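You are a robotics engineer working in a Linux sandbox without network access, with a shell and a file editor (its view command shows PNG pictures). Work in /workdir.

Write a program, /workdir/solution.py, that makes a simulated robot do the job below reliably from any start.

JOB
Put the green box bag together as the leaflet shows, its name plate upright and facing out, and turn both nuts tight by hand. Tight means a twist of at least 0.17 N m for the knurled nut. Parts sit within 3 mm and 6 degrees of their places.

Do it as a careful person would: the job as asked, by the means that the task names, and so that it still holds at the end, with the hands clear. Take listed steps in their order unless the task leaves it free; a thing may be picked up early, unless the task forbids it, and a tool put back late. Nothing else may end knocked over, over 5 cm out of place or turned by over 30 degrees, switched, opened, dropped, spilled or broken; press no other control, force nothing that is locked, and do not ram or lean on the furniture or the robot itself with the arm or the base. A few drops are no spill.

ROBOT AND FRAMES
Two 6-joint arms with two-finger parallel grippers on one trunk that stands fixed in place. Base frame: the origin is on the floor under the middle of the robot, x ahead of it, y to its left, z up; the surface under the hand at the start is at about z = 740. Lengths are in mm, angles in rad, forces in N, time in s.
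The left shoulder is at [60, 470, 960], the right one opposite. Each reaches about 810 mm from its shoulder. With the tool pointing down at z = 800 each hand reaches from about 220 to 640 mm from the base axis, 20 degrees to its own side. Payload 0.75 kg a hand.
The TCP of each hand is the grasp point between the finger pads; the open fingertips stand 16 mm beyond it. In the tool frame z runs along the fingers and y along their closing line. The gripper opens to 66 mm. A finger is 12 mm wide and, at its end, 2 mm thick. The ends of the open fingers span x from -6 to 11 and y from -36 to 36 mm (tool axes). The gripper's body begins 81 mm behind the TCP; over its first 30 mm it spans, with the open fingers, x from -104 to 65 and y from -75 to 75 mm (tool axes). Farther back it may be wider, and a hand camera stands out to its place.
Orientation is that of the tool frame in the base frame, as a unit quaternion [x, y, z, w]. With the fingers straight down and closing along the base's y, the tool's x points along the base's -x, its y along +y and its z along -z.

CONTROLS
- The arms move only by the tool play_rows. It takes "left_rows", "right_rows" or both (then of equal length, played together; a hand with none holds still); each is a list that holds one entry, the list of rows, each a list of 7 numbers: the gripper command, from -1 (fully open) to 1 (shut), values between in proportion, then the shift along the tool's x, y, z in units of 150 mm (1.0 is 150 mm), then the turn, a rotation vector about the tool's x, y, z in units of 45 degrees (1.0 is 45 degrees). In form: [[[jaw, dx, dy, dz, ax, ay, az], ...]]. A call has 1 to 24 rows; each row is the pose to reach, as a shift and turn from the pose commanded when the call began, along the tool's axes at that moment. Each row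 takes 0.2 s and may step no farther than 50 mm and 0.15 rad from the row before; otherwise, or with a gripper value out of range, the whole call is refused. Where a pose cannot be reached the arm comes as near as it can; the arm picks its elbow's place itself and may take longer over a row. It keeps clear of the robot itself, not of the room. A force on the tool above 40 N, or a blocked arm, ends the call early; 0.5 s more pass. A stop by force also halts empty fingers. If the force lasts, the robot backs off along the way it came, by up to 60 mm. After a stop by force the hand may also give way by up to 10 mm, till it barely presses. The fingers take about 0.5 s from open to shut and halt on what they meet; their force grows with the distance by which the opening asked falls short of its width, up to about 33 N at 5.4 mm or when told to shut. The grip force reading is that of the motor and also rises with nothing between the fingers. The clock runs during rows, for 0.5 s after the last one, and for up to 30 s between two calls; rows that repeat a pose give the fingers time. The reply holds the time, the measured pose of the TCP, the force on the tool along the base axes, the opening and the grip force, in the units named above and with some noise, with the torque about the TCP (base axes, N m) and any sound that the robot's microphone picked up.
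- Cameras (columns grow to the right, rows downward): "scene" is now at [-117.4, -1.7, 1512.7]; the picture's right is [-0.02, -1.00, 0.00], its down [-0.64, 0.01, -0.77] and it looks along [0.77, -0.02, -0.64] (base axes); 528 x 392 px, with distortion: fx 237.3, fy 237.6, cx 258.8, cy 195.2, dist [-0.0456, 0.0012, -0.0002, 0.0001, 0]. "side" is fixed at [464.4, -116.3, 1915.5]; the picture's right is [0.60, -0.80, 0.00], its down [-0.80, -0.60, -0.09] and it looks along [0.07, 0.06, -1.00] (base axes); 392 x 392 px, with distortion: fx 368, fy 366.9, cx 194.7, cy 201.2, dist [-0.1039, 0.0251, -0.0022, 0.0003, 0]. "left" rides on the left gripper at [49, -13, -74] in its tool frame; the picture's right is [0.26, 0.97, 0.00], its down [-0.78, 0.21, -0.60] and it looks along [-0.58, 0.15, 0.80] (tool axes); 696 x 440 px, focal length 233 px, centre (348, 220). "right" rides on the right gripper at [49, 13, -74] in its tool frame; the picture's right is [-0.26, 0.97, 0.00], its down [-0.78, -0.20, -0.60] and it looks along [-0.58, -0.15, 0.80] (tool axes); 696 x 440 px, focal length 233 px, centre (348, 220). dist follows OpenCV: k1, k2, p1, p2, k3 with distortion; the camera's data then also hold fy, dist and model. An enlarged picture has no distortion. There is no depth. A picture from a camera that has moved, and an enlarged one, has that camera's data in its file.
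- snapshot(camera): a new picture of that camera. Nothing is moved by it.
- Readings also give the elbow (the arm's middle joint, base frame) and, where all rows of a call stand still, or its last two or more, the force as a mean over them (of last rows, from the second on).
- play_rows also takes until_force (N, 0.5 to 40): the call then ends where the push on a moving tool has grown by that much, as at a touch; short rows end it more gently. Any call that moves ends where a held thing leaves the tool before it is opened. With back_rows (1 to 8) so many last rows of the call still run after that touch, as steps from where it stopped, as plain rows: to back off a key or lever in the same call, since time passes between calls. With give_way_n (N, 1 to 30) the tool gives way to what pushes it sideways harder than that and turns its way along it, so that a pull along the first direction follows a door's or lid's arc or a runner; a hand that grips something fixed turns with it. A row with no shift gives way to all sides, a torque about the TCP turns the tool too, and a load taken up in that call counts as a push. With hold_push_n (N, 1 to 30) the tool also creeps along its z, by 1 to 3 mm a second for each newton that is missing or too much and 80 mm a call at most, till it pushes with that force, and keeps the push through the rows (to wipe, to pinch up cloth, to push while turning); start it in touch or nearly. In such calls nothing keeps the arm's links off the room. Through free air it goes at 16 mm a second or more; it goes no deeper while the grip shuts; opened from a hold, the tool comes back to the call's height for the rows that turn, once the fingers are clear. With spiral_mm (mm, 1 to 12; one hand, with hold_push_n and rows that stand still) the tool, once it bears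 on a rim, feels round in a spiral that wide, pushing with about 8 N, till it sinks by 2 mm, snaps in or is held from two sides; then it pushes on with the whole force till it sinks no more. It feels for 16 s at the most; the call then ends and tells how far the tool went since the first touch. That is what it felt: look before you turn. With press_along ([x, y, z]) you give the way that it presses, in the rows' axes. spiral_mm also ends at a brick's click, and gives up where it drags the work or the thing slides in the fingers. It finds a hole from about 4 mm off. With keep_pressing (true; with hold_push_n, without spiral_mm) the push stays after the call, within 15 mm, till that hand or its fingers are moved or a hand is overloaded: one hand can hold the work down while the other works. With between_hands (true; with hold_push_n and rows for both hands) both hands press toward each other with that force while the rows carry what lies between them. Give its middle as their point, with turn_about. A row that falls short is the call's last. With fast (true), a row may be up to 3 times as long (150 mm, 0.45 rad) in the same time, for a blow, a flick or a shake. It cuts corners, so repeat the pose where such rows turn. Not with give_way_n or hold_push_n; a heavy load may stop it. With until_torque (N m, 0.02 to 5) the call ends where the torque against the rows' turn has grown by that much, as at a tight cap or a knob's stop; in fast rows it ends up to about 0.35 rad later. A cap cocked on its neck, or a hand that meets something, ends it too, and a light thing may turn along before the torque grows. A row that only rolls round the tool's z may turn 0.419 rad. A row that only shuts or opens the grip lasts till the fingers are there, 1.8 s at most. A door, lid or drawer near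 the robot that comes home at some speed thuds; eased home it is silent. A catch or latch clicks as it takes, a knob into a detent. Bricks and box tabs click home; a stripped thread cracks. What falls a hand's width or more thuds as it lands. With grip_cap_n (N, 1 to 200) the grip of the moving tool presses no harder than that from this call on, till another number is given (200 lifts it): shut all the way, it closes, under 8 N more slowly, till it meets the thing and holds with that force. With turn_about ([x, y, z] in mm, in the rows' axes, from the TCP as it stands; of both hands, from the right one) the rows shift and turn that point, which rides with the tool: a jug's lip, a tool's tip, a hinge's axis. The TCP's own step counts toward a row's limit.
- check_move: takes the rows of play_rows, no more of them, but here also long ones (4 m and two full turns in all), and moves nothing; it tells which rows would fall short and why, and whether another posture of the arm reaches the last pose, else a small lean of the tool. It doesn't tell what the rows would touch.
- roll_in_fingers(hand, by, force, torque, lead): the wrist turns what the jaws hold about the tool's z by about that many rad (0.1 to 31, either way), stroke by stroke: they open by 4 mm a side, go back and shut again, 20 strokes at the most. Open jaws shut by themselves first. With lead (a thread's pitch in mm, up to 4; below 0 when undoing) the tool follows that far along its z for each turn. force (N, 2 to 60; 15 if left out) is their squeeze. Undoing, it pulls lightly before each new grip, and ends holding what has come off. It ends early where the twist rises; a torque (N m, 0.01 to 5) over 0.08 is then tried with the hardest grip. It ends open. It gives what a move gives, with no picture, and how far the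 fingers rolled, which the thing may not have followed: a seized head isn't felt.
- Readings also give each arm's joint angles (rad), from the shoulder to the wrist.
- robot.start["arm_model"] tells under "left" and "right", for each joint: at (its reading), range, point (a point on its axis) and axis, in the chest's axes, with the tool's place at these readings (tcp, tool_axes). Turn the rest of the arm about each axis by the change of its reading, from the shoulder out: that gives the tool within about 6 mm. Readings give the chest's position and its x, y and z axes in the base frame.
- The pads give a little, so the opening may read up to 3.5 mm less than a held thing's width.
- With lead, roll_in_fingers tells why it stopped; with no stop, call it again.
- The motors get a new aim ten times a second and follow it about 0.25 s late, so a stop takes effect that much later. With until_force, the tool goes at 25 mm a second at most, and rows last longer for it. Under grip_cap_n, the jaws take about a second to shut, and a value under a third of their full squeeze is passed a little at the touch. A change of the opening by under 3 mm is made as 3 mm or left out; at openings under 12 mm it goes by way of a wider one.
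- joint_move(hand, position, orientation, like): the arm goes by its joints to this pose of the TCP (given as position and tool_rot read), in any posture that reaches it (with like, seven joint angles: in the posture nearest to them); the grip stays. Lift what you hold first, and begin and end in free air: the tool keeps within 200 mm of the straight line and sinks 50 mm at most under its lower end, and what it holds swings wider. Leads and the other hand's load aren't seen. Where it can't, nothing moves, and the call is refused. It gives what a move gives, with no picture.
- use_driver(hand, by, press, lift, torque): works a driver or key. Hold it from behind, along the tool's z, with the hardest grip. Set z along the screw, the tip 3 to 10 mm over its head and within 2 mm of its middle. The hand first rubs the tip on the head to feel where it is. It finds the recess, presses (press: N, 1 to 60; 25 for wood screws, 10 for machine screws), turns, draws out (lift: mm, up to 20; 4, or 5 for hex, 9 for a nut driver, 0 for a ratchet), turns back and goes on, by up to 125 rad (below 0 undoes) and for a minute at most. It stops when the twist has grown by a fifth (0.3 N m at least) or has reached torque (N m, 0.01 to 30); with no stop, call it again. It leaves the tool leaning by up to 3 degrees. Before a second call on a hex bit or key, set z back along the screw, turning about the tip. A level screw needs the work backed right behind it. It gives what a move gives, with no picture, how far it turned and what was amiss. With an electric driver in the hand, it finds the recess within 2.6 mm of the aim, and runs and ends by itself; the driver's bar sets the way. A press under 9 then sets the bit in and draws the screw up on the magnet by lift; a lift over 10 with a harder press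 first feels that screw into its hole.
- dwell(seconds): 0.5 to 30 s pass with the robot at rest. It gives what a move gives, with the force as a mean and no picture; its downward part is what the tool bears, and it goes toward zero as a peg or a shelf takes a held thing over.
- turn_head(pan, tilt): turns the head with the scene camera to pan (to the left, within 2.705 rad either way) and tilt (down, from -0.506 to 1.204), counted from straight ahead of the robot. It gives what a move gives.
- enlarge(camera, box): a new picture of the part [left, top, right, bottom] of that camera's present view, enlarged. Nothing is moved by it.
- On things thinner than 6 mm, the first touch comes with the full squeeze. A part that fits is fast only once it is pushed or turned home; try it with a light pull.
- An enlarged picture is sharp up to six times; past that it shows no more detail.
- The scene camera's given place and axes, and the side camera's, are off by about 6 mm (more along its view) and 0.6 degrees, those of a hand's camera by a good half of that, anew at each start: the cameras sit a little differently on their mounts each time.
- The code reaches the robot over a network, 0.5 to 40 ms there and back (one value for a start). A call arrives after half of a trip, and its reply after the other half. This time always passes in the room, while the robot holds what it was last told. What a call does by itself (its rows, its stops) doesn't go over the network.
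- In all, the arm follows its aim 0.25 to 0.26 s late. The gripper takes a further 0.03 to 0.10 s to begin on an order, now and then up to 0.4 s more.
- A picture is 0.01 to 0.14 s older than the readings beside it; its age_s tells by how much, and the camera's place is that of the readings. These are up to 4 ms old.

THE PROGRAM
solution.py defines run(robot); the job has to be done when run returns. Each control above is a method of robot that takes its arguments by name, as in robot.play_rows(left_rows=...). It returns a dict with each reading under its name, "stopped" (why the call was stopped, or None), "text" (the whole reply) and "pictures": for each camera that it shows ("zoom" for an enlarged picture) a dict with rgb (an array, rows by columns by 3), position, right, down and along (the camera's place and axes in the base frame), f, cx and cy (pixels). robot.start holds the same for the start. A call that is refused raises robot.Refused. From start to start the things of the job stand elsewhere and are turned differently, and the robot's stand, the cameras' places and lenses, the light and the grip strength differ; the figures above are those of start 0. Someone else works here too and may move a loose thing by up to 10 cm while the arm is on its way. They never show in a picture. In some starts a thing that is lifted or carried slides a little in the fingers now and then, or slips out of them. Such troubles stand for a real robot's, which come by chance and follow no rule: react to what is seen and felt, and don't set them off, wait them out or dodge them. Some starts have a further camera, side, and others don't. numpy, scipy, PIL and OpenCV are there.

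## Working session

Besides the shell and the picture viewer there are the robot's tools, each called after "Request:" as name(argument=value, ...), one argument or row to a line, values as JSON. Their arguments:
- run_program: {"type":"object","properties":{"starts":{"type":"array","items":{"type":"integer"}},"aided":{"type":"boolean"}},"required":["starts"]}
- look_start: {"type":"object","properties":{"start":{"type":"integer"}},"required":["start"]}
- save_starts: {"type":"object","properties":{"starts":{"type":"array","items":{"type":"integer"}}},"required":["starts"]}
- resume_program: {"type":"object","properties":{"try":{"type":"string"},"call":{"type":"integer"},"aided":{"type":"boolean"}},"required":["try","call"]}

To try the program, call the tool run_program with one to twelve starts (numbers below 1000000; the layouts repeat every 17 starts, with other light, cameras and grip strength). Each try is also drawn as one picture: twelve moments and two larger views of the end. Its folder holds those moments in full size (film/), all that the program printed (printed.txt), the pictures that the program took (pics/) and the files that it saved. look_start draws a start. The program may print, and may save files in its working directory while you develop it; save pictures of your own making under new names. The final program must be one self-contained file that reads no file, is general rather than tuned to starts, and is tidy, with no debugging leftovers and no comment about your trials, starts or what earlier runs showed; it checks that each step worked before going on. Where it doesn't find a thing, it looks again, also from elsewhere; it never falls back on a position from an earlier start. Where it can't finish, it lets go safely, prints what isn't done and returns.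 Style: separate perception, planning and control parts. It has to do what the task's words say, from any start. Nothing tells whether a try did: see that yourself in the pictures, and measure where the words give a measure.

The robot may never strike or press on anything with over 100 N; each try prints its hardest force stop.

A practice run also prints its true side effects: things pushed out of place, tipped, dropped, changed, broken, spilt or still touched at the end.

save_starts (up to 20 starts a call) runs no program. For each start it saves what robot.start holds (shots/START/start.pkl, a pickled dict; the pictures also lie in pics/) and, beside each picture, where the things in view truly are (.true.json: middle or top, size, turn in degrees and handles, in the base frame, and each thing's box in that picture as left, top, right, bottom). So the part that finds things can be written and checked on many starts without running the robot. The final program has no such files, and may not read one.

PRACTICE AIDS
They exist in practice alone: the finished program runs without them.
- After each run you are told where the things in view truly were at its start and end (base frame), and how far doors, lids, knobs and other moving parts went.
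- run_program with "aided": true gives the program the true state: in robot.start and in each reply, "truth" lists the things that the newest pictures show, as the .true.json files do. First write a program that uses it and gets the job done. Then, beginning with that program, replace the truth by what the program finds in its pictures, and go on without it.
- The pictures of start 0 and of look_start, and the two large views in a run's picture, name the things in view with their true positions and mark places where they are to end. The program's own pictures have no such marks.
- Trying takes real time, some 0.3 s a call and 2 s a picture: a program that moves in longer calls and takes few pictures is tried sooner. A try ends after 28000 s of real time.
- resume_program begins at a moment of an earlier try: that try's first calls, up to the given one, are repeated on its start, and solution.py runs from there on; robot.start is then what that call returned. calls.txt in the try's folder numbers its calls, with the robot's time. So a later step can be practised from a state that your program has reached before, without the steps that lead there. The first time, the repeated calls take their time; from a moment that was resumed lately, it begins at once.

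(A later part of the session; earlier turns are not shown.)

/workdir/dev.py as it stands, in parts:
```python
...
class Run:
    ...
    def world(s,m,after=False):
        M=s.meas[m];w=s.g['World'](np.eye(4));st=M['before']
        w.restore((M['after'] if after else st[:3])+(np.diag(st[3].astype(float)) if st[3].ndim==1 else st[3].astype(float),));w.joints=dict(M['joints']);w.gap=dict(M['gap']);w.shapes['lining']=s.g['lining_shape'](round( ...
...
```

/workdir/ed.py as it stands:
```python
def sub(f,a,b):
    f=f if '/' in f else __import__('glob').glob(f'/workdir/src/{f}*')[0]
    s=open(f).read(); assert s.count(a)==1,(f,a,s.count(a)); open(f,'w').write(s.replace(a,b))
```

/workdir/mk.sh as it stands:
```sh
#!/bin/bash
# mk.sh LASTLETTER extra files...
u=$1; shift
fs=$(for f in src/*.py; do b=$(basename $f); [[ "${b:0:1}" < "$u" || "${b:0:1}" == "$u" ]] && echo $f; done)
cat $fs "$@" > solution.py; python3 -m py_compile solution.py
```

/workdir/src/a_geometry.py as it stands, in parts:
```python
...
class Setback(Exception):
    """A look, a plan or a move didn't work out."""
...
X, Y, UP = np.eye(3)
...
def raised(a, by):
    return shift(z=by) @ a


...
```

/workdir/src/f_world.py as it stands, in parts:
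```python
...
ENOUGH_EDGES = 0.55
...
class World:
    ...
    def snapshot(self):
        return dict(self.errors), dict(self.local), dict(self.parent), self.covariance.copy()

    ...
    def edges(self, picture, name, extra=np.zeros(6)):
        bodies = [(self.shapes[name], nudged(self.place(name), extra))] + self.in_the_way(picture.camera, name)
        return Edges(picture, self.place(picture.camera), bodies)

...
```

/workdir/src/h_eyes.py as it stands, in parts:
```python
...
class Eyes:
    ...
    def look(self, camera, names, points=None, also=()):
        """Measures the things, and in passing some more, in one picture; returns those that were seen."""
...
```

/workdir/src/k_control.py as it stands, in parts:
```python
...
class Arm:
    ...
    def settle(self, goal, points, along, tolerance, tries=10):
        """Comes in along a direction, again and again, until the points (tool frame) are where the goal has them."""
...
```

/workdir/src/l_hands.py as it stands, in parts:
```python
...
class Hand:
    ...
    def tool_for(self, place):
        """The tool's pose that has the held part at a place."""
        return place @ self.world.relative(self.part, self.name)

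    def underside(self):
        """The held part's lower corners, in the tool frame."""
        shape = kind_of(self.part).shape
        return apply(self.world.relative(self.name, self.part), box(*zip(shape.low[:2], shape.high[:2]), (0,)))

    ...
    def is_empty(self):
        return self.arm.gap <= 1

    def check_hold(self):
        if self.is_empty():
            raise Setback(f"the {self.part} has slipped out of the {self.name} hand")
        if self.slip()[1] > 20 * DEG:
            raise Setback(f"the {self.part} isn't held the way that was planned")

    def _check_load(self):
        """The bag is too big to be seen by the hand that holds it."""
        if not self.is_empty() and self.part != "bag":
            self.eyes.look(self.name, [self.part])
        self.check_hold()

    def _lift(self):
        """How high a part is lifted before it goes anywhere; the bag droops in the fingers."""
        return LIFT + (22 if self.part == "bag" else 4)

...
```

```bash
cd /workdir && cat src/m_job.py; cat t46.py; cat ed.py
```

```text
# =============================================================================
# The job: finding things
# =============================================================================

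VIEWS = (((300, 230, 1040), -35), ((420, 300, 1020), -85), ((330, 90, 1020), 10))


class Finder:
    """Looks for things with all the cameras."""

    def __init__(self, world, eyes, hands):
        self.world, self.eyes, self.hands = world, eyes, hands

    def look_round(self, wanted=None):
        """Looks at the table from above with each free hand, until a wanted thing is found; returns the pictures."""
        pictures = []
        for hand in (hand for hand in self.hands.values() if not hand.part):
            side = SIDE[hand.name]
            for place, yaw in VIEWS:
                if not (wanted and self.world.knows(wanted)):
                    hand.arm.travel(pose(np.multiply(place, (1, side, 1)), pointing_down(side * yaw * DEG, 10 * DEG)))
                    pictures.append(self.eyes.look_about(hand.name))
            hand.park()
        return pictures

    def _add_view(self, pictures, point, radius, height):
        """Adds a hand camera's picture of what lies round a point, from a side that the pictures don't have yet."""
        sights = []
        for picture in pictures:
            with self.world.as_in(picture):
                sights.append(unit(self.world.place(picture.camera)[:3, 3] - point))
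        hand, tool = viewing_pose(self.world, point, radius, height, sights)
        if hand:
            self.hands[hand].arm.travel(tool)
            room = np.vstack([circle(*point[:2], z, radius) for z in (TABLE, point[2] + 20)])
            pictures.append(self.eyes.picture(hand, room))
            self.hands[hand].park()

    def _overviews(self, name):
        """Pictures of where a part may have fallen, and then of the whole table."""
        near = np.r_[np.clip(apply(self.world.last_place[name], kind_of(name).shape.middle)[:2], *WORK_AREA), TABLE]
        pictures = [self.eyes.picture("scene", circle(*near, 170), 0)]
        for _ in range(2):
            self._add_view(pictures, near, 140, 210)
        yield pictures
        yield self.eyes.table_pictures() + self.look_round()

    def _search(self, name):
        """Takes close looks at the spots where a part seems to be, until it is made out."""
        shape = kind_of(name).shape
        radius = norm(shape.high - shape.low) / 2
        for overview in self._overviews(name):
            spots = self.eyes.likely_spots(name, overview)
            close = [[self.eyes.picture("scene", circle(*spot, radius), 15)] for spot in spots]
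            for count, least in ((3, 0.78), (4, 0.7)):
                for spot, pictures in zip(spots, close):
                    for _ in range(count - len(pictures)):
                        self._add_view(pictures, spot, radius + 12, 55 + 1.3 * radius)
                    if self.eyes.identify(name, pictures, least):
                        return

    def height_in_bag(self, name):
        """How far above its seat a part is; None if it isn't there. The lining shows well only from close by."""
        seated = apply(self.world.place("bag") @ SEATS[name], kind_of(name).shape.cloud)
        pictures = [self.eyes.picture("scene", np.vstack([self.eyes.outline(["bag"]), seated]), 12)]
        if name == "lining":
            self._add_view(pictures, apply(self.world.place("bag"), BAG_TOP * UP), 100, 110)
        return self.eyes.height_in_bag(name, pictures[-1])

    def _note_if_seated(self, name):
        """A part that is found over its seat may be part of the way in."""
        world = self.world
        offs = [inverse(seat_of(world, name) @ turned) @ world.place(name) for turned in ways_round(name)]
        off = min(offs, key=lambda one: abs(yaw_of(one)))
        engaged = fit_of(name).entry - off[2, 3] > (1 if name in NUTS else 5)
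        if engaged and norm(off[:2, 3]) < 3 and max(tilt_of(off), abs(yaw_of(off)) / 3) < 6 * DEG:
            world.put(name, raised(SEATS[name], max(off[2, 3], 0)), spread(0.7, 1.5, 0.7, 0.5), "bag")

    def find(self, name):
        """Makes sure that a thing's place is known. A part that has fallen may have dropped into its seat."""
        world = self.world
        if world.knows(name):
            return
        has_seat = name in SEATS and all(host == "bag" or world.in_bag(host) for host in fit_of(name).hosts)
        if name not in world.upset:
            self.look_round(name)
        elif has_seat and self.height_in_bag(name) is not None:
            world.upset.remove(name)
        if not world.knows(name):
            self._search(name)
            if not world.knows(name):
                raise Setback(f"the {name} isn't found")
            if has_seat:
                self._note_if_seated(name)


# =============================================================================
# The job: its steps
# =============================================================================

ATTEMPTS, SAME_SETBACKS = 16, 6


class Job:
    def __init__(self, robot):
        self.world = World(np.eye(4))
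        self.link = Link(robot, self.world)
        self.link.call("turn_head", pan=0.0, tilt=0.8)
        scene = self.link.call("snapshot", camera="scene")["pictures"]["scene"]
        self.eyes = Eyes(self.link, self.world, dict(robot.start["pictures"], scene=scene))
        self.world.put("scene camera", self.eyes.whole["scene"].given, spread(6, 6, 0.6, 0.6))
        self.hands = {name: Hand(self.link, self.world, self.eyes, name) for name in HANDS}
        self.finder = Finder(self.world, self.eyes, self.hands)
        self.failed_grips, self.insertions = [], 0

    def survey(self):
        for hand in self.hands.values():
            hand.arm.jump(HOME[hand.name])
        self.eyes.review_table()
        self.finder.look_round()

    def locate(self, name):
        """Brings the table up to date, and makes sure of the bag and of one part. Of two loose twins, the one on the
        left is the first."""
        world, twin = self.world, name.replace("1", "2")
        if not (self._holder_of(name) and world.knows("bag")):
            self.eyes.review_table()
        self.finder.find("bag")
        self.finder.find(name)
        if name != twin and all(world.knows(one) and world.parent[one] is None for one in (name, twin)):
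            if world.place(name)[1, 3] < world.place(twin)[1, 3]:
                world.swap(name, twin)

    # --- moving things --------------------------------------------------------------------------------------

    def _holder_of(self, name):
        return next((hand for hand in self.hands.values() if hand.part == name), None)

    def _planner(self, name):
        return Planner(self.world, name, self.failed_grips)

    def _picks(self, planner):
        """The ways to have a part in hand: as it is held, or as it can be taken."""
        hand = self._holder_of(planner.name)
        if not hand:
            return planner.picks(self.world.place(planner.name))
        hand.grip = hand.present_grip()
        return [Carry(0.0, hand.name, hand.grip)]

    def _take(self, name, carry):
        if not carry.hand:
            raise Setback(f"no way is found to move the {name}")
        hand = self.hands[carry.hand]
        if not hand.part:
            self.failed_grips.append((carry.hand, carry.grip))
            hand.take(name, carry.grip)
            self.failed_grips, self.insertions = [], 0
        return hand

    def _move(self, name, carry):
        hand = self._take(name, carry)
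        hand.set_down(carry.goal)
        hand.park()

    def _work_free(self, planner):
        """For a part that no hand can take where it lies: shifts it with a fingertip, or else takes the bag away."""
        world, name = self.world, planner.name
        hand, tool, way = planner.push(world.place(name))
        if hand:
            return self.hands[hand].push(name, tool, way)
        hemmed_in = in_work_place(name, world.place(name)) and not self._bag_is_to_move()
        if hemmed_in and world.place(name)[2, 3] < TABLE + 40 and not world.in_bag("rim"):
            mover = self._planner("bag")
            self._move("bag", mover.anywhere(self._picks(mover)))
        world.lose(name)
        raise Setback(f"no hand gets at the {name}")

    def _put_aside(self, name):
        """Moves a part to a free place; if it can be, to one from which it gets to its seat."""
        planner, saved = self._planner(name), self.world.snapshot()
        picks = self._picks(planner)
        if not picks:
            return self._work_free(planner)
        if self._bag_is_to_move():
            self.world.put("bag", WORK_PLACE, np.zeros(6))
        carry = planner.relay(picks)
        self.world.restore(saved)
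        self._move(name, carry if carry.hand else planner.anywhere(picks))

    def _bag_is_to_move(self):
        """Once the rim is on, the bag has no wall left to take it by."""
        off = step_between(self.world.place("bag"), WORK_PLACE)
        return (norm(off[:3]) > 35 or norm(off[3:]) > 12 * DEG) and not self.world.in_bag("rim")

    def bring_bag(self):
        """Clears the work place, and sets the bag there."""
        world = self.world
        for _ in range(len(THINGS)):
            held = next((hand.part for hand in self.hands.values() if hand.part), None)
            for name in {held or "bag", *world.upset}:
                self.locate(name)
            if not held and not self._bag_is_to_move():
                return
            in_the_way = [name for name in world.things()
                          if name in SEATS and not world.in_bag(name) and in_work_place(name, world.place(name))]
            name = held or (*in_the_way, "bag")[0]
            if name == "bag":
                planner = self._planner(name)
                picks = self._picks(planner)
                carry = planner.to_place(picks, WORK_PLACE)
                self._move(name, carry if carry.hand or not held else planner.anywhere(picks))
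            else:
                self._put_aside(name)
        raise Setback("the bag doesn't get to the work place")

    def _seating(self, hand):
        """How the part that a hand holds can go to its seat, as it lies in the fingers now."""
        planner, (slid, swung), planned = self._planner(hand.part), hand.slip(), hand.grip
        carry = planner.seating(hand.name, hand.present_grip())
        if not carry.hand and slid < 6 and swung < 4 * DEG:
            carry = planner.seating(hand.name, planned)
        return carry if hand.holds(planned) and self.insertions < 3 else Carry()

    def bring_in(self, name):
        """Takes a part and puts it in, if need be by way of other places on the table."""
        for _ in range(6):
            hand = self._holder_of(name)
            if not hand:
                carry = self._planner(name).to_seat(self.world.place(name))
                hand = self._take(name, carry) if carry.hand else None
            carry = self._seating(hand) if hand else Carry()
            if carry.hand:
                hand.grip, self.insertions = carry.grip, self.insertions + 1
                (ThreadStart if name in NUTS else Insertion)(hand, carry.goal).run()
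                return hand
            self._put_aside(name)
            self.locate(name)
        raise Setback(f"the {name} can't be taken in a way that gets it to its place")

    def clear_hands(self):
        for hand in self.hands.values():
            hand.back_off()

    # --- the steps ------------------------------------------------------------------------------------------

    def check_seated(self, name, hand):
        """Makes sure that a part is down in its seat, and presses it there if it sticks."""
        world = self.world
        for presses in range(3):
            if presses:
                hand.press_on(name, 12.0)
                hand.withdraw(name)
            hand.park()
            height = self.finder.height_in_bag(name)
            if height is None:
                world.lose(name)
                raise Setback(f"the {name} isn't seen in its place")
            if min(norm(step_between(SEATS[name] @ way, world.local[name])[3:]) for way in ways_round(name)) > 45 * DEG:
                break
            if height < 2.8:
                return
        world.attach(name, None)
        raise Setback(f"the {name} doesn't sit as it should")

    def _nearer_hand(self, name):
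        return self.hands["left" if seat_of(self.world, name)[1, 3] > 0 else "right"]

    def _check_under(self, nut):
        """The parts that a nut goes on lie loose, and may have been jolted off since they were put on."""
        world, washer = self.world, nut.replace("nut", "washer")
        for name in ("handle", washer):
            if world.in_bag(name) and self.finder.height_in_bag(name) is None:
                world.lose(name)
        self.finder.find("handle")
        if not world.in_bag("handle"):
            raise Setback("the handle has come off its studs")
        if not world.in_bag(washer):
            self.fit(washer)

    def fit(self, name):
        if name in NUTS and not (self._holder_of(name) or self.world.in_bag(name)):
            self.finder.find("bag")
            self._check_under(name)
        self.locate(name)
        if self._bag_is_to_move():
            self.bring_bag()
        hand = self._nearer_hand(name) if self.world.in_bag(name) else self.bring_in(name)
        if name in NUTS:
            NutTurning(hand, name).run_down()
            hand.park()
        else:
            self.check_seated(name, hand)

    def tighten(self, nut):
        """One hand turns the nut, while the other keeps the bag from turning along."""
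        self.locate(nut)
        if not self.world.in_bag(nut):
            self.fit(nut)
        hand = self._nearer_hand(nut)
        helper, turning = self.hands[other(hand.name)], NutTurning(hand, nut)
        turning.come()
        helper.steady_bag(nut)
        turning.tighten()
        helper.arm.open_to(WIDEST)
        helper.withdraw("handle")
        self.clear_hands()

    def let_go(self):
        """Leaves nothing in the hands."""
        for hand in self.hands.values():
            if hand.part:
                planner = self._planner(hand.part)
                self._move(hand.part, planner.anywhere(self._picks(planner)))

    def persist(self, step, *arguments):
        """Tries a step until it works, unless it keeps failing in the same way; tells whether it worked."""
        setbacks = []
        while len(setbacks) < ATTEMPTS and not any(setbacks.count(one) == SAME_SETBACKS for one in setbacks):
            try:
                if setbacks:
                    self.clear_hands()
                step(*arguments)
                return True
            except (Setback, ArithmeticError, LookupError, ValueError) as setback:
                print(f"Setback: {setback}")
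                setbacks.append(str(setback))
        return False

    def run(self):
        steps = [("look over the table", self.survey), ("bring the bag within reach", self.bring_bag),
                 *((f"fit the {name}", self.fit, name) for name in SEATS),
                 *((f"tighten the {nut}", self.tighten, nut) for nut in NUTS)]
        while steps and self.persist(*steps[0][1:]):
            del steps[0]
        if steps:
            self.persist(self.let_go)
            self.persist(self.clear_hands)
            print("Not done: " + ", ".join(step[0] for step in steps))
        else:
            print("Done: the bag is put together, and both nuts are tight")


def run(robot):
    Job(robot).run()
# logged _track calls in which a rival pose won: share and extent of base and winner
from dev import *
from itertools import groupby
load_src(globals(),'i')
for d in sorted(glob.glob('runs/039*')+glob.glob('runs/040*')+glob.glob('runs/052*')+glob.glob('runs/056*')):
    R=Run(d[5:],globals())
    for (c,n),g in groupby(enumerate(R.meas),lambda p:(p[1]['call'],p[1]['name'])):
        g=list(g);par=g[0][1]['before'][2].get(n)
        if len(g)<2 or par=='bag' or n in HANDS or (par not in HANDS and len(g)>3): continue
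        s0=g[0][1]['share'];k,M=max(g[1:],key=lambda p:p[1]['share'])
        if M['share']<=max(s0+.08,0.72 if s0>=.55 else .63): continue
        P=R.picture(c);w0=R.world(g[0][0],True);w1=R.world(k,True)
        e0,e1=w0.edges(P,n).extent,w1.edges(P,n).extent;st=step_between(w0.place(n),w1.place(n));ratio=M['share']*e1/(s0*e0+1)
        if ratio<1.15 or norm(st[3:])>20*DEG: print(d[5:],c,n,par,P.camera[:5],f"m{g[0][0]} {s0:.2f}x{e0:.0f} -> m{k} {M['share']:.2f}x{e1:.0f} ratio {ratio:.2f} ext {e1/e0:.2f} moved {norm(st[:3]):.0f} {norm(st[3:])/DEG:.0f}",flush=True)
def sub(f,a,b):
    f=f if '/' in f else __import__('glob').glob(f'/workdir/src/{f}*')[0]
    s=open(f).read(); assert s.count(a)==1,(f,a,s.count(a)); open(f,'w').write(s.replace(a,b))
```

```bash
cd /workdir && sed -n 95,268p src/f_world.py; sed -n 95,125p src/l_hands.py
```

```text
    def things(self):
        return [name for name in THINGS if self.knows(name)]

    def load_of(self, name):
        """The parts that a thing carries, and where; also while its own place isn't known."""
        return {part: self.local[part] for part in SEATS if part in self.local and self.parent[part] == name}

    def in_bag(self, name):
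        return name in self.load_of("bag")

    def riding_on(self, frame):
        """The things that move with a frame."""
        own = [name for name in THINGS if name in self.local and self.parent[name] == frame]
        return own + [name for child in own for name in self.riding_on(child)]

    def _true_joints(self, hand, q):
        errors = self.errors[hand]
        return q + errors[:6] + np.r_[0, errors[9:], 0] * weight_on_joints(hand, q)

    def _base(self, name):
        """The pose of what a frame rides on."""
        if name in HANDS:
            return pose(self.errors[name][6:9]) @ forward(name, self._true_joints(name, self.joints[name]))
        return np.eye(4) if self.parent[name] is None else self.place(self.parent[name])

    def place(self, name):
        if name not in self.local:
            raise Setback(f"the place of the {name} isn't known")
        return self._base(name) @ self.local[name]

    def relative(self, frame, name):
        return inverse(self.place(frame)) @ self.place(name)

    def joints_for(self, hand, tool):
        """What the joints read when the tool is truly at this pose."""
        true = backward(hand, pose(-self.errors[hand][6:9]) @ tool @ inverse(self.local[hand]))
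        return 2 * true - self._true_joints(hand, true)

    def tool_at(self, hand, q):
        return pose(self.errors[hand][6:9]) @ forward(hand, self._true_joints(hand, q)) @ self.local[hand]

    def _slope(self, name, point):
        """How a point riding on a frame shifts and turns with the filter's state."""
        rows = np.zeros((6, len(self.covariance)))
        while name is not None:
            rows[:, self.slot[name]] = lever(point - self.place(name)[:3, 3]) @ in_axes(self._base(name))
            if name in HANDS:
                q = self.joints[name]
                joints = jacobian(name, self._true_joints(name, q), point)
                rows[:, self.arm_slot[name]] = np.c_[joints, np.eye(6, 3), (joints * weight_on_joints(name, q))[:, 1:5]]
            name = self.parent[name]
        return rows

    def _relative_slope(self, frame, name):
        origin = self.place(name)[:3, 3]
        return self._slope(name, origin) - self._slope(frame, origin)

    def doubt(self, frame, name):
        """The covariance of a thing's pose as against a frame, in base axes."""
        rows = self._relative_slope(frame, name)
        return rows @ self.covariance @ rows.T

    def attach(self, name, parent):
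        """From now on the thing moves with another frame."""
        place, rows = self.place(name), self._relative_slope(parent, name)
        self.parent[name] = parent
        base = self._base(name)
        self.local[name] = inverse(base) @ place
        change = np.eye(len(self.covariance))
        change[self.slot[name]] = in_axes(base).T @ rows
        self.covariance = change @ self.covariance @ change.T

    def shake(self, name, doubt, about=None):
        """A thing may have moved by about this much, in the axes and round the origin of a pose (else its own)."""
        place = self.place(name)
        about = place if about is None else about
        rows = in_axes(self._base(name)).T @ lever(place[:3, 3] - about[:3, 3]) @ in_axes(about)
        self.covariance[self.slot[name], self.slot[name]] += rows * doubt ** 2 @ rows.T

    def _move(self, state):
        self.errors = {hand: self.errors[hand] + state[self.arm_slot[hand]] for hand in HANDS}
        self.local = {name: nudged(local, state[self.slot[name]]) for name, local in self.local.items()}

    def know(self, name, place, doubt):
        """Takes in that a thing is at a place, within a doubt."""
        rows = self._slope(name, self.place(name)[:3, 3])
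        gain = self.covariance @ rows.T @ np.linalg.inv(rows @ self.covariance @ rows.T + np.diag(doubt ** 2))
        self._move(gain @ step_between(self.place(name), place))
        self.covariance -= gain @ rows @ self.covariance

    def read(self, hand, q, gap):
        """New readings. What the arm's model leaves unexplained changes as the arm moves."""
        keep = np.exp(-norm(q - self.joints.get(hand, q)) / 0.6)
        slot = self.slot[hand]
        self.joints[hand], self.gap[hand] = q, gap
        self.local[hand] = nudged(np.eye(4), keep * step_between(np.eye(4), self.local[hand]))
        self.covariance[slot, :] *= keep
        self.covariance[:, slot] *= keep
        self.covariance[slot, slot] += np.diag((1 - keep ** 2) * self.TOOL_WOBBLE ** 2)

    def readings(self):
        return dict(self.joints), dict(self.gap)

    @contextmanager
    def as_in(self, picture):
        """The arms as they were when a picture was taken."""
        now, (self.joints, self.gap) = self.readings(), picture.readings
        try:
            yield
        finally:
            self.joints, self.gap = now

    def snapshot(self):
        return dict(self.errors), dict(self.local), dict(self.parent), self.covariance.copy()

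    def restore(self, saved):
        self.errors, self.local, self.parent = (dict(part) for part in saved[:3])
        self.covariance = saved[3].copy()

    # --- measuring ------------------------------------------------------------------------------------------

    def bodies(self, names):
        return [(self.shapes[name], self.place(name)) for name in names]

    def in_the_way(self, camera, name):
        """All that may hide a thing from a camera, or lie behind it."""
        bodies = self.bodies([thing for thing in self.things() if thing != name]) + [(BASE_PLATE, np.eye(4))]
        if self.knows("bag") and not (name == "lining" and self.in_bag(name)):
            bodies.append((SHADE, self.place("bag")))
        for hand in HANDS:
            tool = self.place(hand)
            if name != hand:
                bodies += finger_bodies(tool, self.gap[hand])
            if camera != hand + " camera":
                bodies += arm_bodies(hand, self.joints[hand], tool)
        return bodies

    def edges(self, picture, name, extra=np.zeros(6)):
        bodies = [(self.shapes[name], nudged(self.place(name), extra))] + self.in_the_way(picture.camera, name)
        return Edges(picture, self.place(picture.camera), bodies)

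    def measure(self, picture, name):
        """Fits a thing (or a hand's open fingers) to a picture, and keeps the result if enough of its edges are
        there. Returns that share, or None if too little of the thing is in view."""
        saved, rows = self.snapshot(), self._relative_slope(picture.camera, name)
        prior = rows @ self.covariance @ rows.T + np.diag(self.PICTURE_ERROR ** 2)
        information, step = np.linalg.inv(prior), np.zeros(6)
        gain = self.covariance @ rows.T @ information
        edges = self.edges(picture, name)
        if len(edges) < 25:
            return None
        doubt = np.median(edges.doubt(prior))
        for width in [None] * (int(doubt > 0.8) + int(doubt > 8)) + [2.5, 1.5, 1.0]:
            if width is None:
                step = step + edges.search(prior, -information @ step)
            else:
                change, told, share = edges.refine(prior, -information @ step, width)
                step = step + change
            self.restore(saved)
            self._move(gain @ step)
            edges = self.edges(picture, name, step - rows @ gain @ step)
            if len(edges) < 15:
                share = 0.0
                break
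        if share < ENOUGH_EDGES:
            self.restore(saved)
            return share
        rows = self._relative_slope(picture.camera, name)
        prior = rows @ self.covariance @ rows.T + np.diag(self.PICTURE_ERROR ** 2)
        gain = self.covariance @ rows.T @ np.linalg.inv(prior)
        self.covariance -= gain @ (prior - np.linalg.inv(np.linalg.inv(prior) + told)) @ gain.T
        self.covariance = (self.covariance + self.covariance.T) / 2
        return share
        arm.open_to(WIDEST if Surroundings(world, self.name).finger_room(stand_off, WIDEST) > 6 else grip.opening)
        arm.travel(stand_off)
        self._watch(part, planned)
        arm.open_to(grip.opening)
        for _ in range(3):
            arm.settle(tool(grip.depth + 4), FINGER_TIP[:4], along, 0.8)
            self._watch(part, planned)
            miss = arm.miss(tool(grip.depth + 4), FINGER_TIP[:4], along)[0]
            if miss < 1.2:
                break
        if miss > 3:
            raise Setback(f"the {self.name} hand doesn't get to the {part}")
        arm.sink(tool())
        return tool()

    def take(self, part, grip):
        tool = self._reach_round(part, grip)
        self.arm.shut(GENTLE_GRIP if grip.pinch.soft else FULL_GRIP)
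        if not self.holds(grip):
            self.arm.open_to(grip.opening)
            self.withdraw(part)
            self.world.lose(part)
            raise Setback(f"the {self.name} hand gets no proper hold of the {part}")
        self._note_hold(part, grip)
        self.arm.line(raised(tool, self._lift()), pace=6)
        self._check_load()

    def release(self, opening):
        self.arm.open_to(opening)
        self.world.shapes[self.part], self.part = kind_of(self.part).shape, None
```

```bash
cd /workdir && grep -n "stopped\|Setback" runs/056_start508/log.txt | head -40; cat exp/devhook.py; cat res.py
```

```text
84:  STOP 50 play_rows stopped in row 11 (right hand): the force on the tool changed by as much as was asked; the commanded pose now lies on the row's line, as far along as the tool got
108:Setback: the lining isn't held the way that was planned
121:  STOP 85 play_rows stopped in row 3 (left hand): the force on the tool passed its limit at 49 N (the readings are from after the stop); the commanded pose is now the measured one
122:Setback: the left arm was stopped: stopped in row 3 (left hand): the force on the tool passed its limit at 49 N (the readings are from after the stop); the commanded pose is now the measured one
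128:  STOP 91 play_rows stopped in row 2 (left hand): the force on the tool passed its limit at 45 N (the readings are from after the stop); the commanded pose is now the measured one
129:Setback: the left arm was stopped: stopped in row 2 (left hand): the force on the tool passed its limit at 45 N (the readings are from after the stop); the commanded pose is now the measured one
132:  STOP 95 play_rows stopped in row 4 (left hand): the force on the tool passed its limit at 41 N (the readings are from after the stop); the commanded pose is now the measured one
133:Setback: the left arm was stopped: stopped in row 4 (left hand): the force on the tool passed its limit at 41 N (the readings are from after the stop); the commanded pose is now the measured one
142:Setback: the lining isn't held the way that was planned
146:  STOP 106 play_rows stopped in row 4 (left hand): the force on the tool passed its limit at 42 N (the readings are from after the stop); the commanded pose is now the measured one
147:Setback: the left arm was stopped: stopped in row 4 (left hand): the force on the tool passed its limit at 42 N (the readings are from after the stop); the commanded pose is now the measured one
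153:  STOP 112 play_rows stopped in row 3 (left hand): the force on the tool passed its limit at 51 N (the readings are from after the stop); the commanded pose is now the measured one
154:Setback: the left arm was stopped: stopped in row 3 (left hand): the force on the tool passed its limit at 51 N (the readings are from after the stop); the commanded pose is now the measured one
158:  STOP 118 play_rows stopped in row 3 (left hand): the force on the tool passed its limit at 47 N (the readings are from after the stop); the commanded pose is now the measured one
159:Setback: the left arm was stopped: stopped in row 3 (left hand): the force on the tool passed its limit at 47 N (the readings are from after the stop); the commanded pose is now the measured one
163:  STOP 124 play_rows stopped in row 3 (left hand): the force on the tool passed its limit at 44 N (the readings are from after the stop); the commanded pose is now the measured one
164:Setback: the left arm was stopped: stopped in row 3 (left hand): the force on the tool passed its limit at 44 N (the readings are from after the stop); the commanded pose is now the measured one
168:  STOP 130 play_rows stopped in row 2 (left hand): the force on the tool passed its limit at 44 N (the readings are from after the stop); the commanded pose is now the measured one
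169:Setback: the left arm was stopped: stopped in row 2 (left hand): the force on the tool passed its limit at 44 N (the readings are from after the stop); the commanded pose is now the measured one
172:  STOP 134 play_rows stopped in row 3 (left hand): the force on the tool passed its limit at 41 N (the readings are from after the stop); the commanded pose is now the measured one
173:Setback: the left arm was stopped: stopped in row 3 (left hand): the force on the tool passed its limit at 41 N (the readings are from after the stop); the commanded pose is now the measured one
176:  STOP 140 play_rows stopped in row 3 (left hand): the force on the tool passed its limit at 44 N (the readings are from after the stop); the commanded pose is now the measured one
177:Setback: the left arm was stopped: stopped in row 3 (left hand): the force on the tool passed its limit at 44 N (the readings are from after the stop); the commanded pose is now the measured one
180:  STOP 144 play_rows stopped in row 3 (left hand): the force on the tool passed its limit at 46 N (the readings are from after the stop); the commanded pose is now the measured one
181:Setback: the left arm was stopped: stopped in row 3 (left hand): the force on the tool passed its limit at 46 N (the readings are from after the stop); the commanded pose is now the measured one
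184:  STOP 150 play_rows stopped in row 3 (left hand): the force on the tool passed its limit at 49 N (the readings are from after the stop); the commanded pose is now the measured one
185:Setback: the left arm was stopped: stopped in row 3 (left hand): the force on the tool passed its limit at 49 N (the readings are from after the stop); the commanded pose is now the measured one
188:  STOP 154 play_rows stopped in row 3 (left hand): the force on the tool passed its limit at 43 N (the readings are from after the stop); the commanded pose is now the measured one
189:Setback: the left arm was stopped: stopped in row 3 (left hand): the force on the tool passed its limit at 43 N (the readings are from after the stop); the commanded pose is now the measured one
192:  STOP 160 play_rows stopped in row 3 (left hand): the force on the tool passed its limit at 47 N (the readings are from after the stop); the commanded pose is now the measured one
193:Setback: the left arm was stopped: stopped in row 3 (left hand): the force on the tool passed its limit at 47 N (the readings are from after the stop); the commanded pose is now the measured one
195:  STOP 161 play_rows stopped in row 3 (left hand): the force on the tool passed its limit at 44 N (the readings are from after the stop); the commanded pose is now the measured one
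196:Setback: the left arm was stopped: stopped in row 3 (left hand): the force on the tool passed its limit at 44 N (the readings are from after the stop); the commanded pose is now the measured one
198:  STOP 167 play_rows stopped in row 3 (left hand): the force on the tool passed its limit at 47 N (the readings are from after the stop); the commanded pose is now the measured one
199:Setback: the left arm was stopped: stopped in row 3 (left hand): the force on the tool passed its limit at 47 N (the readings are from after the stop); the commanded pose is now the measured one
201:  STOP 173 play_rows stopped in row 2 (left hand): the force on the tool passed its limit at 45 N (the readings are from after the stop); the commanded pose is now the measured one
202:Setback: the left arm was stopped: stopped in row 2 (left hand): the force on the tool passed its limit at 45 N (the readings are from after the stop); the commanded pose is now the measured one
204:  STOP 179 play_rows stopped in row 2 (left hand): the force on the tool passed its limit at 42 N (the readings are from after the stop); the commanded pose is now the measured one
205:Setback: the left arm was stopped: stopped in row 2 (left hand): the force on the tool passed its limit at 42 N (the readings are from after the stop); the commanded pose is now the measured one
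207:  STOP 183 play_rows stopped in row 3 (left hand): the force on the tool passed its limit at 42 N (the readings are from after the stop); the commanded pose is now the measured one


import pickle,time,sys,os,traceback
np.set_printoptions(precision=2,suppress=True,linewidth=160)
import builtins
_out=open('log.txt','w')
def print(*a,**k):
    builtins.print(*a,file=_out,flush=True)
    if str(a[0]).startswith(('EXC','Not done','Done','Setback')): builtins.print(*a)
LOG=[];MEAS=[];T0=time.time()
class Tap:
    def __init__(s,r): s._r=r;s.start=r.start;s.Refused=r.Refused;LOG.append(('start',{},r.start))
    def __getattr__(s,name):
        def f(**k):
            r=getattr(s._r,name)(**k);Tap.N+=1;LOG.append((name,k,r))
            if r.get('stopped'): print('  STOP',Tap.N,name,r['stopped'])
            t=r.get('text','')
            for l in t.split('\n'):
                if 'sound' in l.lower() or 'hear' in l.lower() or 'thud' in l or 'click' in l: print('  SOUND',Tap.N,l[:200])
            return r
        return f
Tap.N=0
_measure=World.measure
def measure_(self,picture,name):
    before=self.snapshot();j=dict(self.joints);g=dict(self.gap);a=self.relative(picture.camera,name)
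    share=_measure(self,picture,name);b=self.relative(picture.camera,name)
    d=step_between(np.eye(4),inverse(a)@b)*[1,1,1,57.3,57.3,57.3]
    if share is not None:
        MEAS.append(dict(call=Tap.N,name=name,share=share,before=before[:3]+(np.diag(before[3]).astype(np.float32),),after=self.snapshot()[:3],joints=j,gap=g,lw=float(self.shapes['lining'].high[1]*2)))
        print(f'   m{len(MEAS)-1} c{Tap.N} {picture.camera[:-7]} f{picture.f:.0f} {name} {share:.2f}',' '.join(f'{x:.1f}' for x in d))
    return share
World.measure=measure_
def _trace(cls,name,show=lambda s,a,r:''):
    fn=getattr(cls,name)
    def w(s,*a,**k):
        n=Tap.N;t=time.process_time()
        r=fn(s,*a,**k);print(f'{" " if cls is not Job else "== "}{name} c{n}-{Tap.N} {time.process_time()-t:.0f}s',show(s,a,r));return r
    setattr(cls,name,w)
_trace(Arm,'settle',lambda s,a,r:f"{r} miss {np.array(s.miss(*a[:3]))} sag {(s.sag*1000).round()}")
_trace(Hand,'take',lambda s,a,r:f"{a[0]} {s.name} lean {a[1].lean/DEG:.0f} gap {s.arm.gap} off {step_between(inverse(a[1].tool),s.world.relative(s.name,a[0]))*[1,1,1,57.3,57.3,57.3]}")
for _n in ('set_down','press_on','steady_bag'): _trace(Hand,_n,lambda s,a,r:f"{s.name} F {s.link.last[s.name+'_ft_force']}")
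_trace(Insertion,'_engage',lambda s,a,r:f"{r} height {s.height():.1f}")
_trace(Insertion,'_sinks_to',lambda s,a,r:f"{r} {np.array(s.arm.miss(a[0],s.hand.underside(),-UP))} Fz {s.hand.link.last[s.hand.name+'_ft_force'][2]}")
_trace(ThreadStart,'_takes',lambda s,a,r:f"{r} height {s.height():.1f}")
_trace(NutTurning,'_take_anew',lambda s,a,r:f"nut {s.world.local[s.nut][2,3]-125:.1f} in hand {s.world.relative(s.hand.name,s.nut)[:3,3]} gap {s.arm.gap} bag {s.world.place('bag')[:2,3]} {yaw_of(s.world.place('bag'))/DEG:.1f}")
_trace(NutTurning,'_turn_firmly',lambda s,a,r:f"in hand {s.world.relative(s.hand.name,s.nut)[:3,3]} gap {s.arm.gap} "+' '.join(f"{x*100:.0f}" for x in r))
_trace(Arm,'press',lambda s,a,r:f"{r} {s.link.last[s.hand+'_ft_force']} q-c {((s.world.joints[s.hand]-s.command)*1000).round()}")
_trace(Finder,'height_in_bag',lambda s,a,r:f"{a[0]} {r if r is None else round(r,1)}")
_score=Overview.score;SC=[]
def score_(s,b): r=_score(s,b);SC.append(r);return r
Overview.score=score_
_gone=Eyes._gone
def gone_(s,p,n):
    r=_gone(s,p,n)
    if SC and not isinstance(SC[-1],str): SC[-1]=f"{n[:2]}{SC[-1]*100:.0f}"
    return r
Eyes._gone=gone_
def _sc(s,a,r):
    t=' '.join(map(str,SC));SC.clear();return t+f" unknown {[n for n in THINGS if not s.world.knows(n)]}"
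_trace(Eyes,'review_table',_sc)
for _n in ('survey','bring_bag','fit','tighten'): _trace(Job,_n,lambda s,a,r:f"{a} t={time.time()-T0:.0f} clock {s.link.last.get('clock')} "+(str(step_between(SEATS[a[0]],s.world.relative('bag',a[0]))*[1,1,1,57.3,57.3,57.3]) if a else ''))
def _pl(T): return f"{T[:3,3].round()} tilt {tilt_of(T)/DEG:.0f} yaw {yaw_of(T)/DEG:.0f}"
def _cy(c): return f"{c.hand} lean {c.grip.lean/DEG:.0f} pinch {c.grip.pinch.frame[:3,3]} w{c.grip.width} cost {c.cost:.1f} goal {_pl(c.goal)}" if c.hand else 'NONE'
_trace(Eyes,'likely_spots',lambda s,a,r:f"{a[0]} near {s.world.last_place[a[0]][:3,3].round()} {r.round().tolist()}")
FG=[];_fg=Eyes._fit_guess
def fg_(s,n,p):
    global print
    pr=print;print=lambda *a,**k:None;k=len(MEAS);r=_fg(s,n,p);print=pr;del MEAS[k:];FG.append((sum(r),r[0],s.world.place(n)));return r
Eyes._fit_guess=fg_
def _id(s,a,r):
    t=' | '.join(f"m{m:.2f} e{e:.2f} t{tilt_of(T)/DEG:.0f}" for m,e,T in sorted(FG,key=lambda o:-o[0])[:3]);FG.clear()
    w=s.world;IDS.append(dict(call=Tap.N,name=a[0],ok=r,snap=w.snapshot(),last=w.last_place[a[0]],pics=[(p.call,p.readings) for p in a[1]]))
    return f"{a[0]} {r} {_pl(w.place(a[0])) if r else ''} unread {s.unread} {t}"
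IDS=[];_trace(Eyes,'identify',_id)
_picture=Eyes.picture
def picture_(s,*a,**k): p=_picture(s,*a,**k);p.call=Tap.N;return p
Eyes.picture=picture_
_trace(Planner,'relay',lambda s,a,r:f"{s.name} picks {len(a[0])} {_cy(r)}")
_trace(Planner,'push',lambda s,a,r:f"{s.name} {r[0]} {r[2]} "+(f'slant {slant(r[1])/DEG:.0f} at {r[1][:3,3]}' if r[0] else ''))
_trace(Arm,'move_by',lambda s,a,r:f"{a[0]} {s.tool[:3,3]} F {s.link.last[s.hand+'_ft_force']}")
_trace(Planner,'anywhere',lambda s,a,r:f"{s.name} {_cy(r)}")
_trace(Job,'_seating',lambda s,a,r:f"{_cy(r)[:60]} slip {a[0].slip()[0]:.1f} {a[0].slip()[1]/DEG:.1f}")
for _n,_f in list(READERS.items()):
    def _w(p,w,n,f=_f):
        r=f(p,w,n)
        if r[0] is not None: print('  READ',n,p.camera,'c',getattr(p,'call',0),[k for k,F in enumerate(kind_of(n).flips) if np.allclose(F,r[0])],r[1])
        return r
    READERS[_n]=_w
PLAY=[];_play=Arm._play
def play_(s,commands,**k):
    q0=s.world.joints[s.hand];c0=s.command
    try: _play(s,commands,**k)
    finally: PLAY.append(dict(call=Tap.N,hand=s.hand,q0=q0,c0=c0,commands=np.array(commands),q=s.world.joints[s.hand],side=s.side.copy(),sag=s.sag.copy(),by=sys._getframe(1).f_code.co_name,load=s.world.riding_on(s.hand)))
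Arm._play=play_
STATES=[];RESUME=None
_persist=Job.persist
_locate=Job.locate
def locate_(job,name):
    _locate(job,name)
    if getattr(job,'tag',None): keep(job,job.tag)
Job.locate=locate_
def persist_(job,step,*a):
    job.tag=('' if step==job.fit else 'tighten ')+a[0] if a else None
    if a: keep(job,job.tag)
    return _persist(job,step,*a)
def keep(job,tag):
    w=job.world
    if not any(x.part for x in job.hands.values()): STATES.append(dict(call=Tap.N,tag=tag,snap=w.snapshot(),joints=dict(w.joints),gap=dict(w.gap),
        sets=(set(w.missed),set(w.upset),set(job.eyes.unread),dict(w.last_place)),arms={h:(x.arm.command,x.arm.opening,x.arm.sag,x.arm.side) for h,x in job.hands.items()},
        whole={c:{k:v for k,v in p.__dict__.items() if k!='smooth'} for c,p in job.eyes.whole.items()}))
Job.persist=persist_
def resumed(robot):
    S=RESUME;Tap.N=S['call'];LOG.extend([('none',{},{})]*S['call'])
    job=Job.__new__(Job);w=job.world=World(np.eye(4));w.restore(S['snap']);w.joints=dict(S['joints']);w.gap=dict(S['gap'])
    job.link=Link(robot,w);e=job.eyes=Eyes.__new__(Eyes);e.link,e.world,e.whole=job.link,w,{}
    for c,d in S['whole'].items(): e.whole[c]=Picture.__new__(Picture);e.whole[c].__dict__.update(d)
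    job.hands={h:Hand(job.link,w,e,h) for h in HANDS}
    for h,x in job.hands.items(): x.arm.command,x.arm.opening,x.arm.sag,x.arm.side=S['arms'][h]
    names=list(SEATS);job.failed_grips=[];job.insertions=0;job.finder=Finder(w,e,job.hands)
    w.missed,w.upset,e.unread,w.last_place=S.get('sets',(set(),set(),{'plate'},w.last_place))
    steps=[(job.fit,n,n) for n in names]+[(job.tighten,n,'tighten '+n) for n in NUTS];tags=[x[2] for x in steps]
    for f,n,_ in steps[tags.index(S['tag']):tags.index(S['until'])+1]:
        if not job.persist(f,n): print('Not done:',n);break
_run=run
def run(robot):
    try: (resumed if RESUME else _run)(Tap(robot))
    except Exception as e: print("EXC",repr(e),[f"{f.name}:{f.lineno}" for f in traceback.extract_tb(e.__traceback__) if f.name!="w"])
    finally:
        for _,_,r in LOG:
            for p in (r.get('pictures') or {}).values(): p.pop('rgb',None)
        pickle.dump(dict(log=LOG,meas=MEAS,play=PLAY,states=STATES,ids=IDS),open('dev.pkl','wb'))
# res.py RUN tag|call|idN [until] [files]: builds a solution that resumes there
import sys,pickle,base64,zlib,subprocess
from dev import *
d=pickle.load(open(rundir(sys.argv[1])+'/dev.pkl','rb'));k=sys.argv[2]
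if k.startswith('id'):
    load_src(globals(),'m');I=d['ids'][int(k[2:])];S=[s for s in d['states'] if s['call']<=I['call']][-1]
    w=World(np.eye(4));w.restore(I['snap']);L=Link.__new__(Link);L.world=w;w.joints=dict(S['joints']);w.gap=dict(S['gap'])
    L._read([r for n,a,r in d['log'][:I['call']+1] if 'left_joint angles' in r][-1])
    S.update(call=I['call'],snap=I['snap'],joints=w.joints,gap=w.gap,arms={h:(HOME[h],66.,*v[2:]) for h,v in S['arms'].items()})
else: S=[s for s in d['states'] if (s['call']>=int(k) if k.isdigit() else s['tag']==k)][0]
S['until']=sys.argv[3] if len(sys.argv)>3 else 'nut 2'
open('exp/resume.py','w').write('import zlib,base64\nRESUME=pickle.loads(zlib.decompress(base64.b64decode(%r)))\n'%base64.b64encode(zlib.compress(pickle.dumps(S))))
subprocess.run('./mk.sh m exp/devhook.py '+' '.join(sys.argv[4:])+' exp/resume.py',shell=True);print(rundir(sys.argv[1]),'call',S['call'],S['tag'])
```

```bash
cd /workdir && sed -n 86,122p runs/056_start508/log.txt | cut -c1-220; grep -n "lining" src/c_parts.py; cat t47.py
```

```text
   m77 c56 right f377 bag 0.70 0.3 0.4 -1.4 0.2 -0.0 -0.2
   m78 c56 right f377 bag 0.70 0.3 0.4 -1.4 0.2 -0.0 -0.2
 set_down c47-56 1s right F [0.9, 2.2, -0.2]
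   m79 c62 scene f1543 bag 0.83 -1.0 -0.8 0.7 0.0 0.1 0.1
 review_table c59-62 2s ho55 re37 li93 di72 di72 pl36 ri79 ha94 wa100 wa99 nu99 nu99 unknown []
== bring_bag c33-62 6s () t=115 clock 102.6 
   m80 c65 scene f1545 bag 0.83 -0.0 -0.1 0.2 0.0 0.0 0.0
 review_table c62-65 2s ho55 re36 li93 di72 di72 pl37 ri78 ha94 wa100 wa100 nu99 nu98 unknown []
 relay c65-65 1s lining picks 19 left lean 25 pinch [-78.   0.  78.] w3 cost 5.0 goal [400. 210. 740.] tilt 0 yaw 120
   m81 c69 left f418 lining 0.88 2.1 4.3 0.4 -0.1 -0.3 0.3
 settle c70-74 0s True miss [0.29 0.47] sag [-0. 21. 13. -2. -1. -1.]
   m82 c75 left f407 lining 0.86 -0.0 0.3 0.1 -0.0 -0.0 0.0
   m83 c79 left f318 lining 0.64 0.0 0.5 1.6 -1.0 -0.1 0.1
   m84 c79 left f318 lining 0.65 -0.0 0.5 1.8 -1.1 -0.1 0.1
   m85 c79 left f318 lining 0.64 -0.1 0.5 1.8 -1.1 0.0 0.1
   m86 c79 left f318 lining 0.62 0.0 -28.8 6.8 -22.8 0.0 0.1
   m87 c79 left f318 lining 0.65 -0.0 29.4 7.5 20.9 -0.0 0.1
   m88 c79 left f318 lining 0.44 0.0 0.0 0.0 0.0 0.0 0.0
   m89 c79 left f318 lining 0.15 0.0 0.0 0.0 0.0 0.0 0.0
   m90 c79 left f318 lining 0.42 0.0 0.0 0.0 0.0 0.0 0.0
   m91 c79 left f318 lining 0.07 0.0 0.0 0.0 0.0 0.0 0.0
   m92 c79 left f318 lining 0.74 -4.6 13.3 -7.0 8.5 3.1 -4.3
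Setback: the lining isn't held the way that was planned
== _seating c82-82 0s NONE slip 7.2 96.5
 relay c82-82 14s lining picks 1 left lean 25 pinch [-78.   0.  78.] w3 cost 0.1 goal [330. 197. 770.] tilt 90 yaw 180
   m93 c84 left f279 lining 0.37 0.0 0.0 0.0 0.0 0.0 0.0
   m94 c84 left f279 lining 0.43 0.0 0.0 0.0 0.0 0.0 0.0
   m95 c84 left f279 lining 0.56 2.2 -12.8 11.5 0.5 -1.1 2.3
   m96 c84 left f279 lining 0.49 0.0 0.0 0.0 0.0 0.0 0.0
   m97 c84 left f279 lining 0.44 0.0 0.0 0.0 0.0 0.0 0.0
   m98 c84 left f279 lining 0.38 0.0 0.0 0.0 0.0 0.0 0.0
   m99 c84 left f279 lining 0.17 0.0 0.0 0.0 0.0 0.0 0.0
   m100 c84 left f279 lining 0.29 0.0 0.0 0.0 0.0 0.0 0.0
   m101 c84 left f279 lining 0.41 0.0 0.0 0.0 0.0 0.0 0.0
   m102 c84 left f279 lining 0.57 1.1 -4.2 7.9 -1.9 -1.0 2.6
  STOP 85 play_rows stopped in row 3 (left hand): the force on the tool passed its limit at 49 N (the readings are from after the stop); the commanded pose is now the measured one
Setback: the left arm was stopped: stopped in row 3 (left hand): the force on the tool passed its limit at 49 N (the readings are from after the stop); the commanded pose is now the measured one
47:def lining_shape(width=61):
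48:    """A grip across the lining squashes it to a smaller width."""
183:    "lining": Kind(lining_shape(), [Pinch((0, 0, 86), Y, 61, soft=True), Pinch((0, 0, 12), Y, 61, UP, 1, False, True)]
212:    "lining": shift(z=9),
235:    "lining": Fit(96, (0, 29, 96), snug=(1, 1), last=19),
236:    "divider": Fit(93, (0, 0, 90), ("lining",), (1, 0)),
from dev import *
load_src(globals(),'i')
R=Run('056_start508',globals());ims=[]
for c,m in ((79,83),):
  P=R.picture(c)
  for dbt in ([5,.5,5,.03,.15,.03],[5,.5,5,.08,.15,.08],[8,.5,8,.06,.15,.06],[8,1,8,.12,.15,.12],[3,.5,3,.1,.05,.1]):
    w=R.world(m);about=w.place('left')@pose(PAD);a=w.relative('left','lining')
    w.shake('lining',np.array(dbt),about);s=w.measure(P,'lining');b=w.relative('left','lining')
    D=pose(-PAD)@b@inverse(a)@pose(PAD)
    print(dbt,round(s,2),int(w.edges(P,'lining').extent),step_between(np.eye(4),D)*[1,1,1,57.3,57.3,57.3]);ims.append(overlay(w,P,['lining'],.65))
sheet(ims,cols=3)
for k in range(74,82): print(k,R.log[k][0],{a:R.log[k][2].get('left_'+a) for a in ('finger_gap','grip_force','ft_force','moment')})
```

```bash
cd /workdir && cat runs/0[345]*/log.txt 2>/dev/null | grep "^Setback: the .* arm was stopped" | sed 's/[0-9]\+/N/g; s/left/H/g; s/right/H/g' | sort | uniq -c | sort -rn | cut -c1-260; head -30 src/a_geometry.py; grep -n "^LIFT\|LIFT =\|LIFT," src/*.py | head; grep -n "ENOUGH_EDGES =" src/*.py
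```

```text
     32 Setback: the H arm was stopped: stopped in row N (H hand): the force on the tool passed its limit at N N (the readings are from after the stop); the commanded pose is now the measured one
     30 Setback: the H arm was stopped: stopped in row N (H hand): the held thing H the tool; the commanded pose is now the measured one
      5 Setback: the H arm was stopped: None
"""Puts the green box bag together as its leaflet shows, and turns both nuts tight.

Models      the shapes of the parts, how they are held and where they sit; the arms and fingers
Perception  finds things by colour, measures them by their edges, and learns the arms' and cameras' errors
Planning    chooses hand, grip and way, by other places on the table where a part has to change hands or be righted
Control     moves the arms in spite of sag and friction, puts parts in by sight, turns the nuts by feel
The job     takes the steps in order, checks each, and tries anew after a setback
"""

from contextlib import contextmanager
from copy import copy
from functools import lru_cache
from itertools import islice

import cv2
import numpy as np
from scipy.spatial import ConvexHull
from scipy.spatial.transform import Rotation


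class Setback(Exception):
    """A look, a plan or a move didn't work out."""


# =============================================================================
# Geometry: poses are 4 x 4 matrices, lengths in mm, angles in rad
# =============================================================================

DEG = np.pi / 180
X, Y, UP = np.eye(3)
src/j_plans.py:7:LIFT, STAND_OFF, RUN_IN = 28.0, 25.0, 15.0
src/f_world.py:7:ENOUGH_EDGES = 0.55
```

```bash
cd /workdir && cat > e7.py <<'EOF'
from ed import sub
sub('h','''        """Measures a thing. If it doesn't fit well where it was, it may have slid: on the table, or in the fingers."""
''','''        """Measures a thing. If it doesn't fit well where it was, it may have slid: on the table, or in the fingers.
        A fit that leaves most of the thing hidden proves nothing."""
''')
sub('h','''        best = share or 0.0, world.snapshot()
        for swing, slide in slides:
            if share is None or best[0] > (0.68 if swing else 0.8):
                break
''','''        if share is None:
            return False
        best, explained = (share, world.snapshot()), share * world.edges(picture, name).extent
        for swing, slide in slides:
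            if best[0] > (0.68 if swing else 0.8):
                break
''')
sub('h','''            if wider > max(best[0] + 0.08, proves_swing if swing else 0.72 if best[0] >= ENOUGH_EDGES else 0.63):
                best = wider, world.snapshot()
''','''            least = max(best[0] + 0.08, proves_swing if swing else 0.72 if best[0] >= ENOUGH_EDGES else 0.63)
            if wider > least and wider * world.edges(picture, name).extent > 0.65 * explained:
                best = wider, world.snapshot()
''')
sub('a','from contextlib import contextmanager\n','from contextlib import contextmanager, suppress\n')
sub('l','''        """The bag is too big to be seen by the hand that holds it."""
        if not self.is_empty() and self.part != "bag":
            self.eyes.look(self.name, [self.part])
        self.check_hold()
''','''        """Tells whether the held part's pose can be trusted. The bag is too big to be seen by the hand that holds it."""
        trusted = self.is_empty() or self.part == "bag" or bool(self.eyes.look(self.name, [self.part]))
        self.check_hold()
        return trusted
''')
sub('l','''        """Lowers the held part onto the table. Unless it stands upright there, it has to be looked for anew."""
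''','''        """Lowers the held part onto the table, by feel alone if it isn't seen in the fingers. Unless it stands upright
        there, it has to be looked for anew."""
''')
sub('l','''        self._check_load()
        self.arm.settle(self.tool_for(raised(goal, self._lift() - 25)), self.underside(), -UP, 2.0, tries=4)
''','''        if self._check_load():
            with suppress(Setback):  # it has met the table early
                self.arm.settle(self.tool_for(raised(goal, self._lift() - 25)), self.underside(), -UP, 2.0, tries=4)
''')
sub('k','''                raise Setback(f"the {self.hand} arm was stopped: {reply['stopped']}")
''','''                reason = reply["stopped"] or "it doesn't follow"
                raise Setback(f"the {self.hand} arm was stopped: {'it met something' if 'limit' in reason else reason}")
''')
EOF
python3 e7.py && awk 'length>120{print FILENAME": "FNR}' src/*.py; grep -n "def extent\|self.extent" -A3 src/e_edges.py | head -20
```

```text
src/l_hands.py: 58
72:        self.picture, self.points, self.change, self.extent = picture, points[seen], change[seen], spacing * seen.sum()
73-        self.same, self.scale = (inner == outer)[seen], picture.f / depth[seen]
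74-        facing, shiny = np.sum(near * unit(origin - points), 1), np.isin(inner, (MATERIAL["steel"], MATERIAL["glass"]))
75-        dull = (inner == MATERIAL["brass"]) & ((shape.sharp[index] & (facing < 0.5)) | (outer == MATERIAL["black"]))
```

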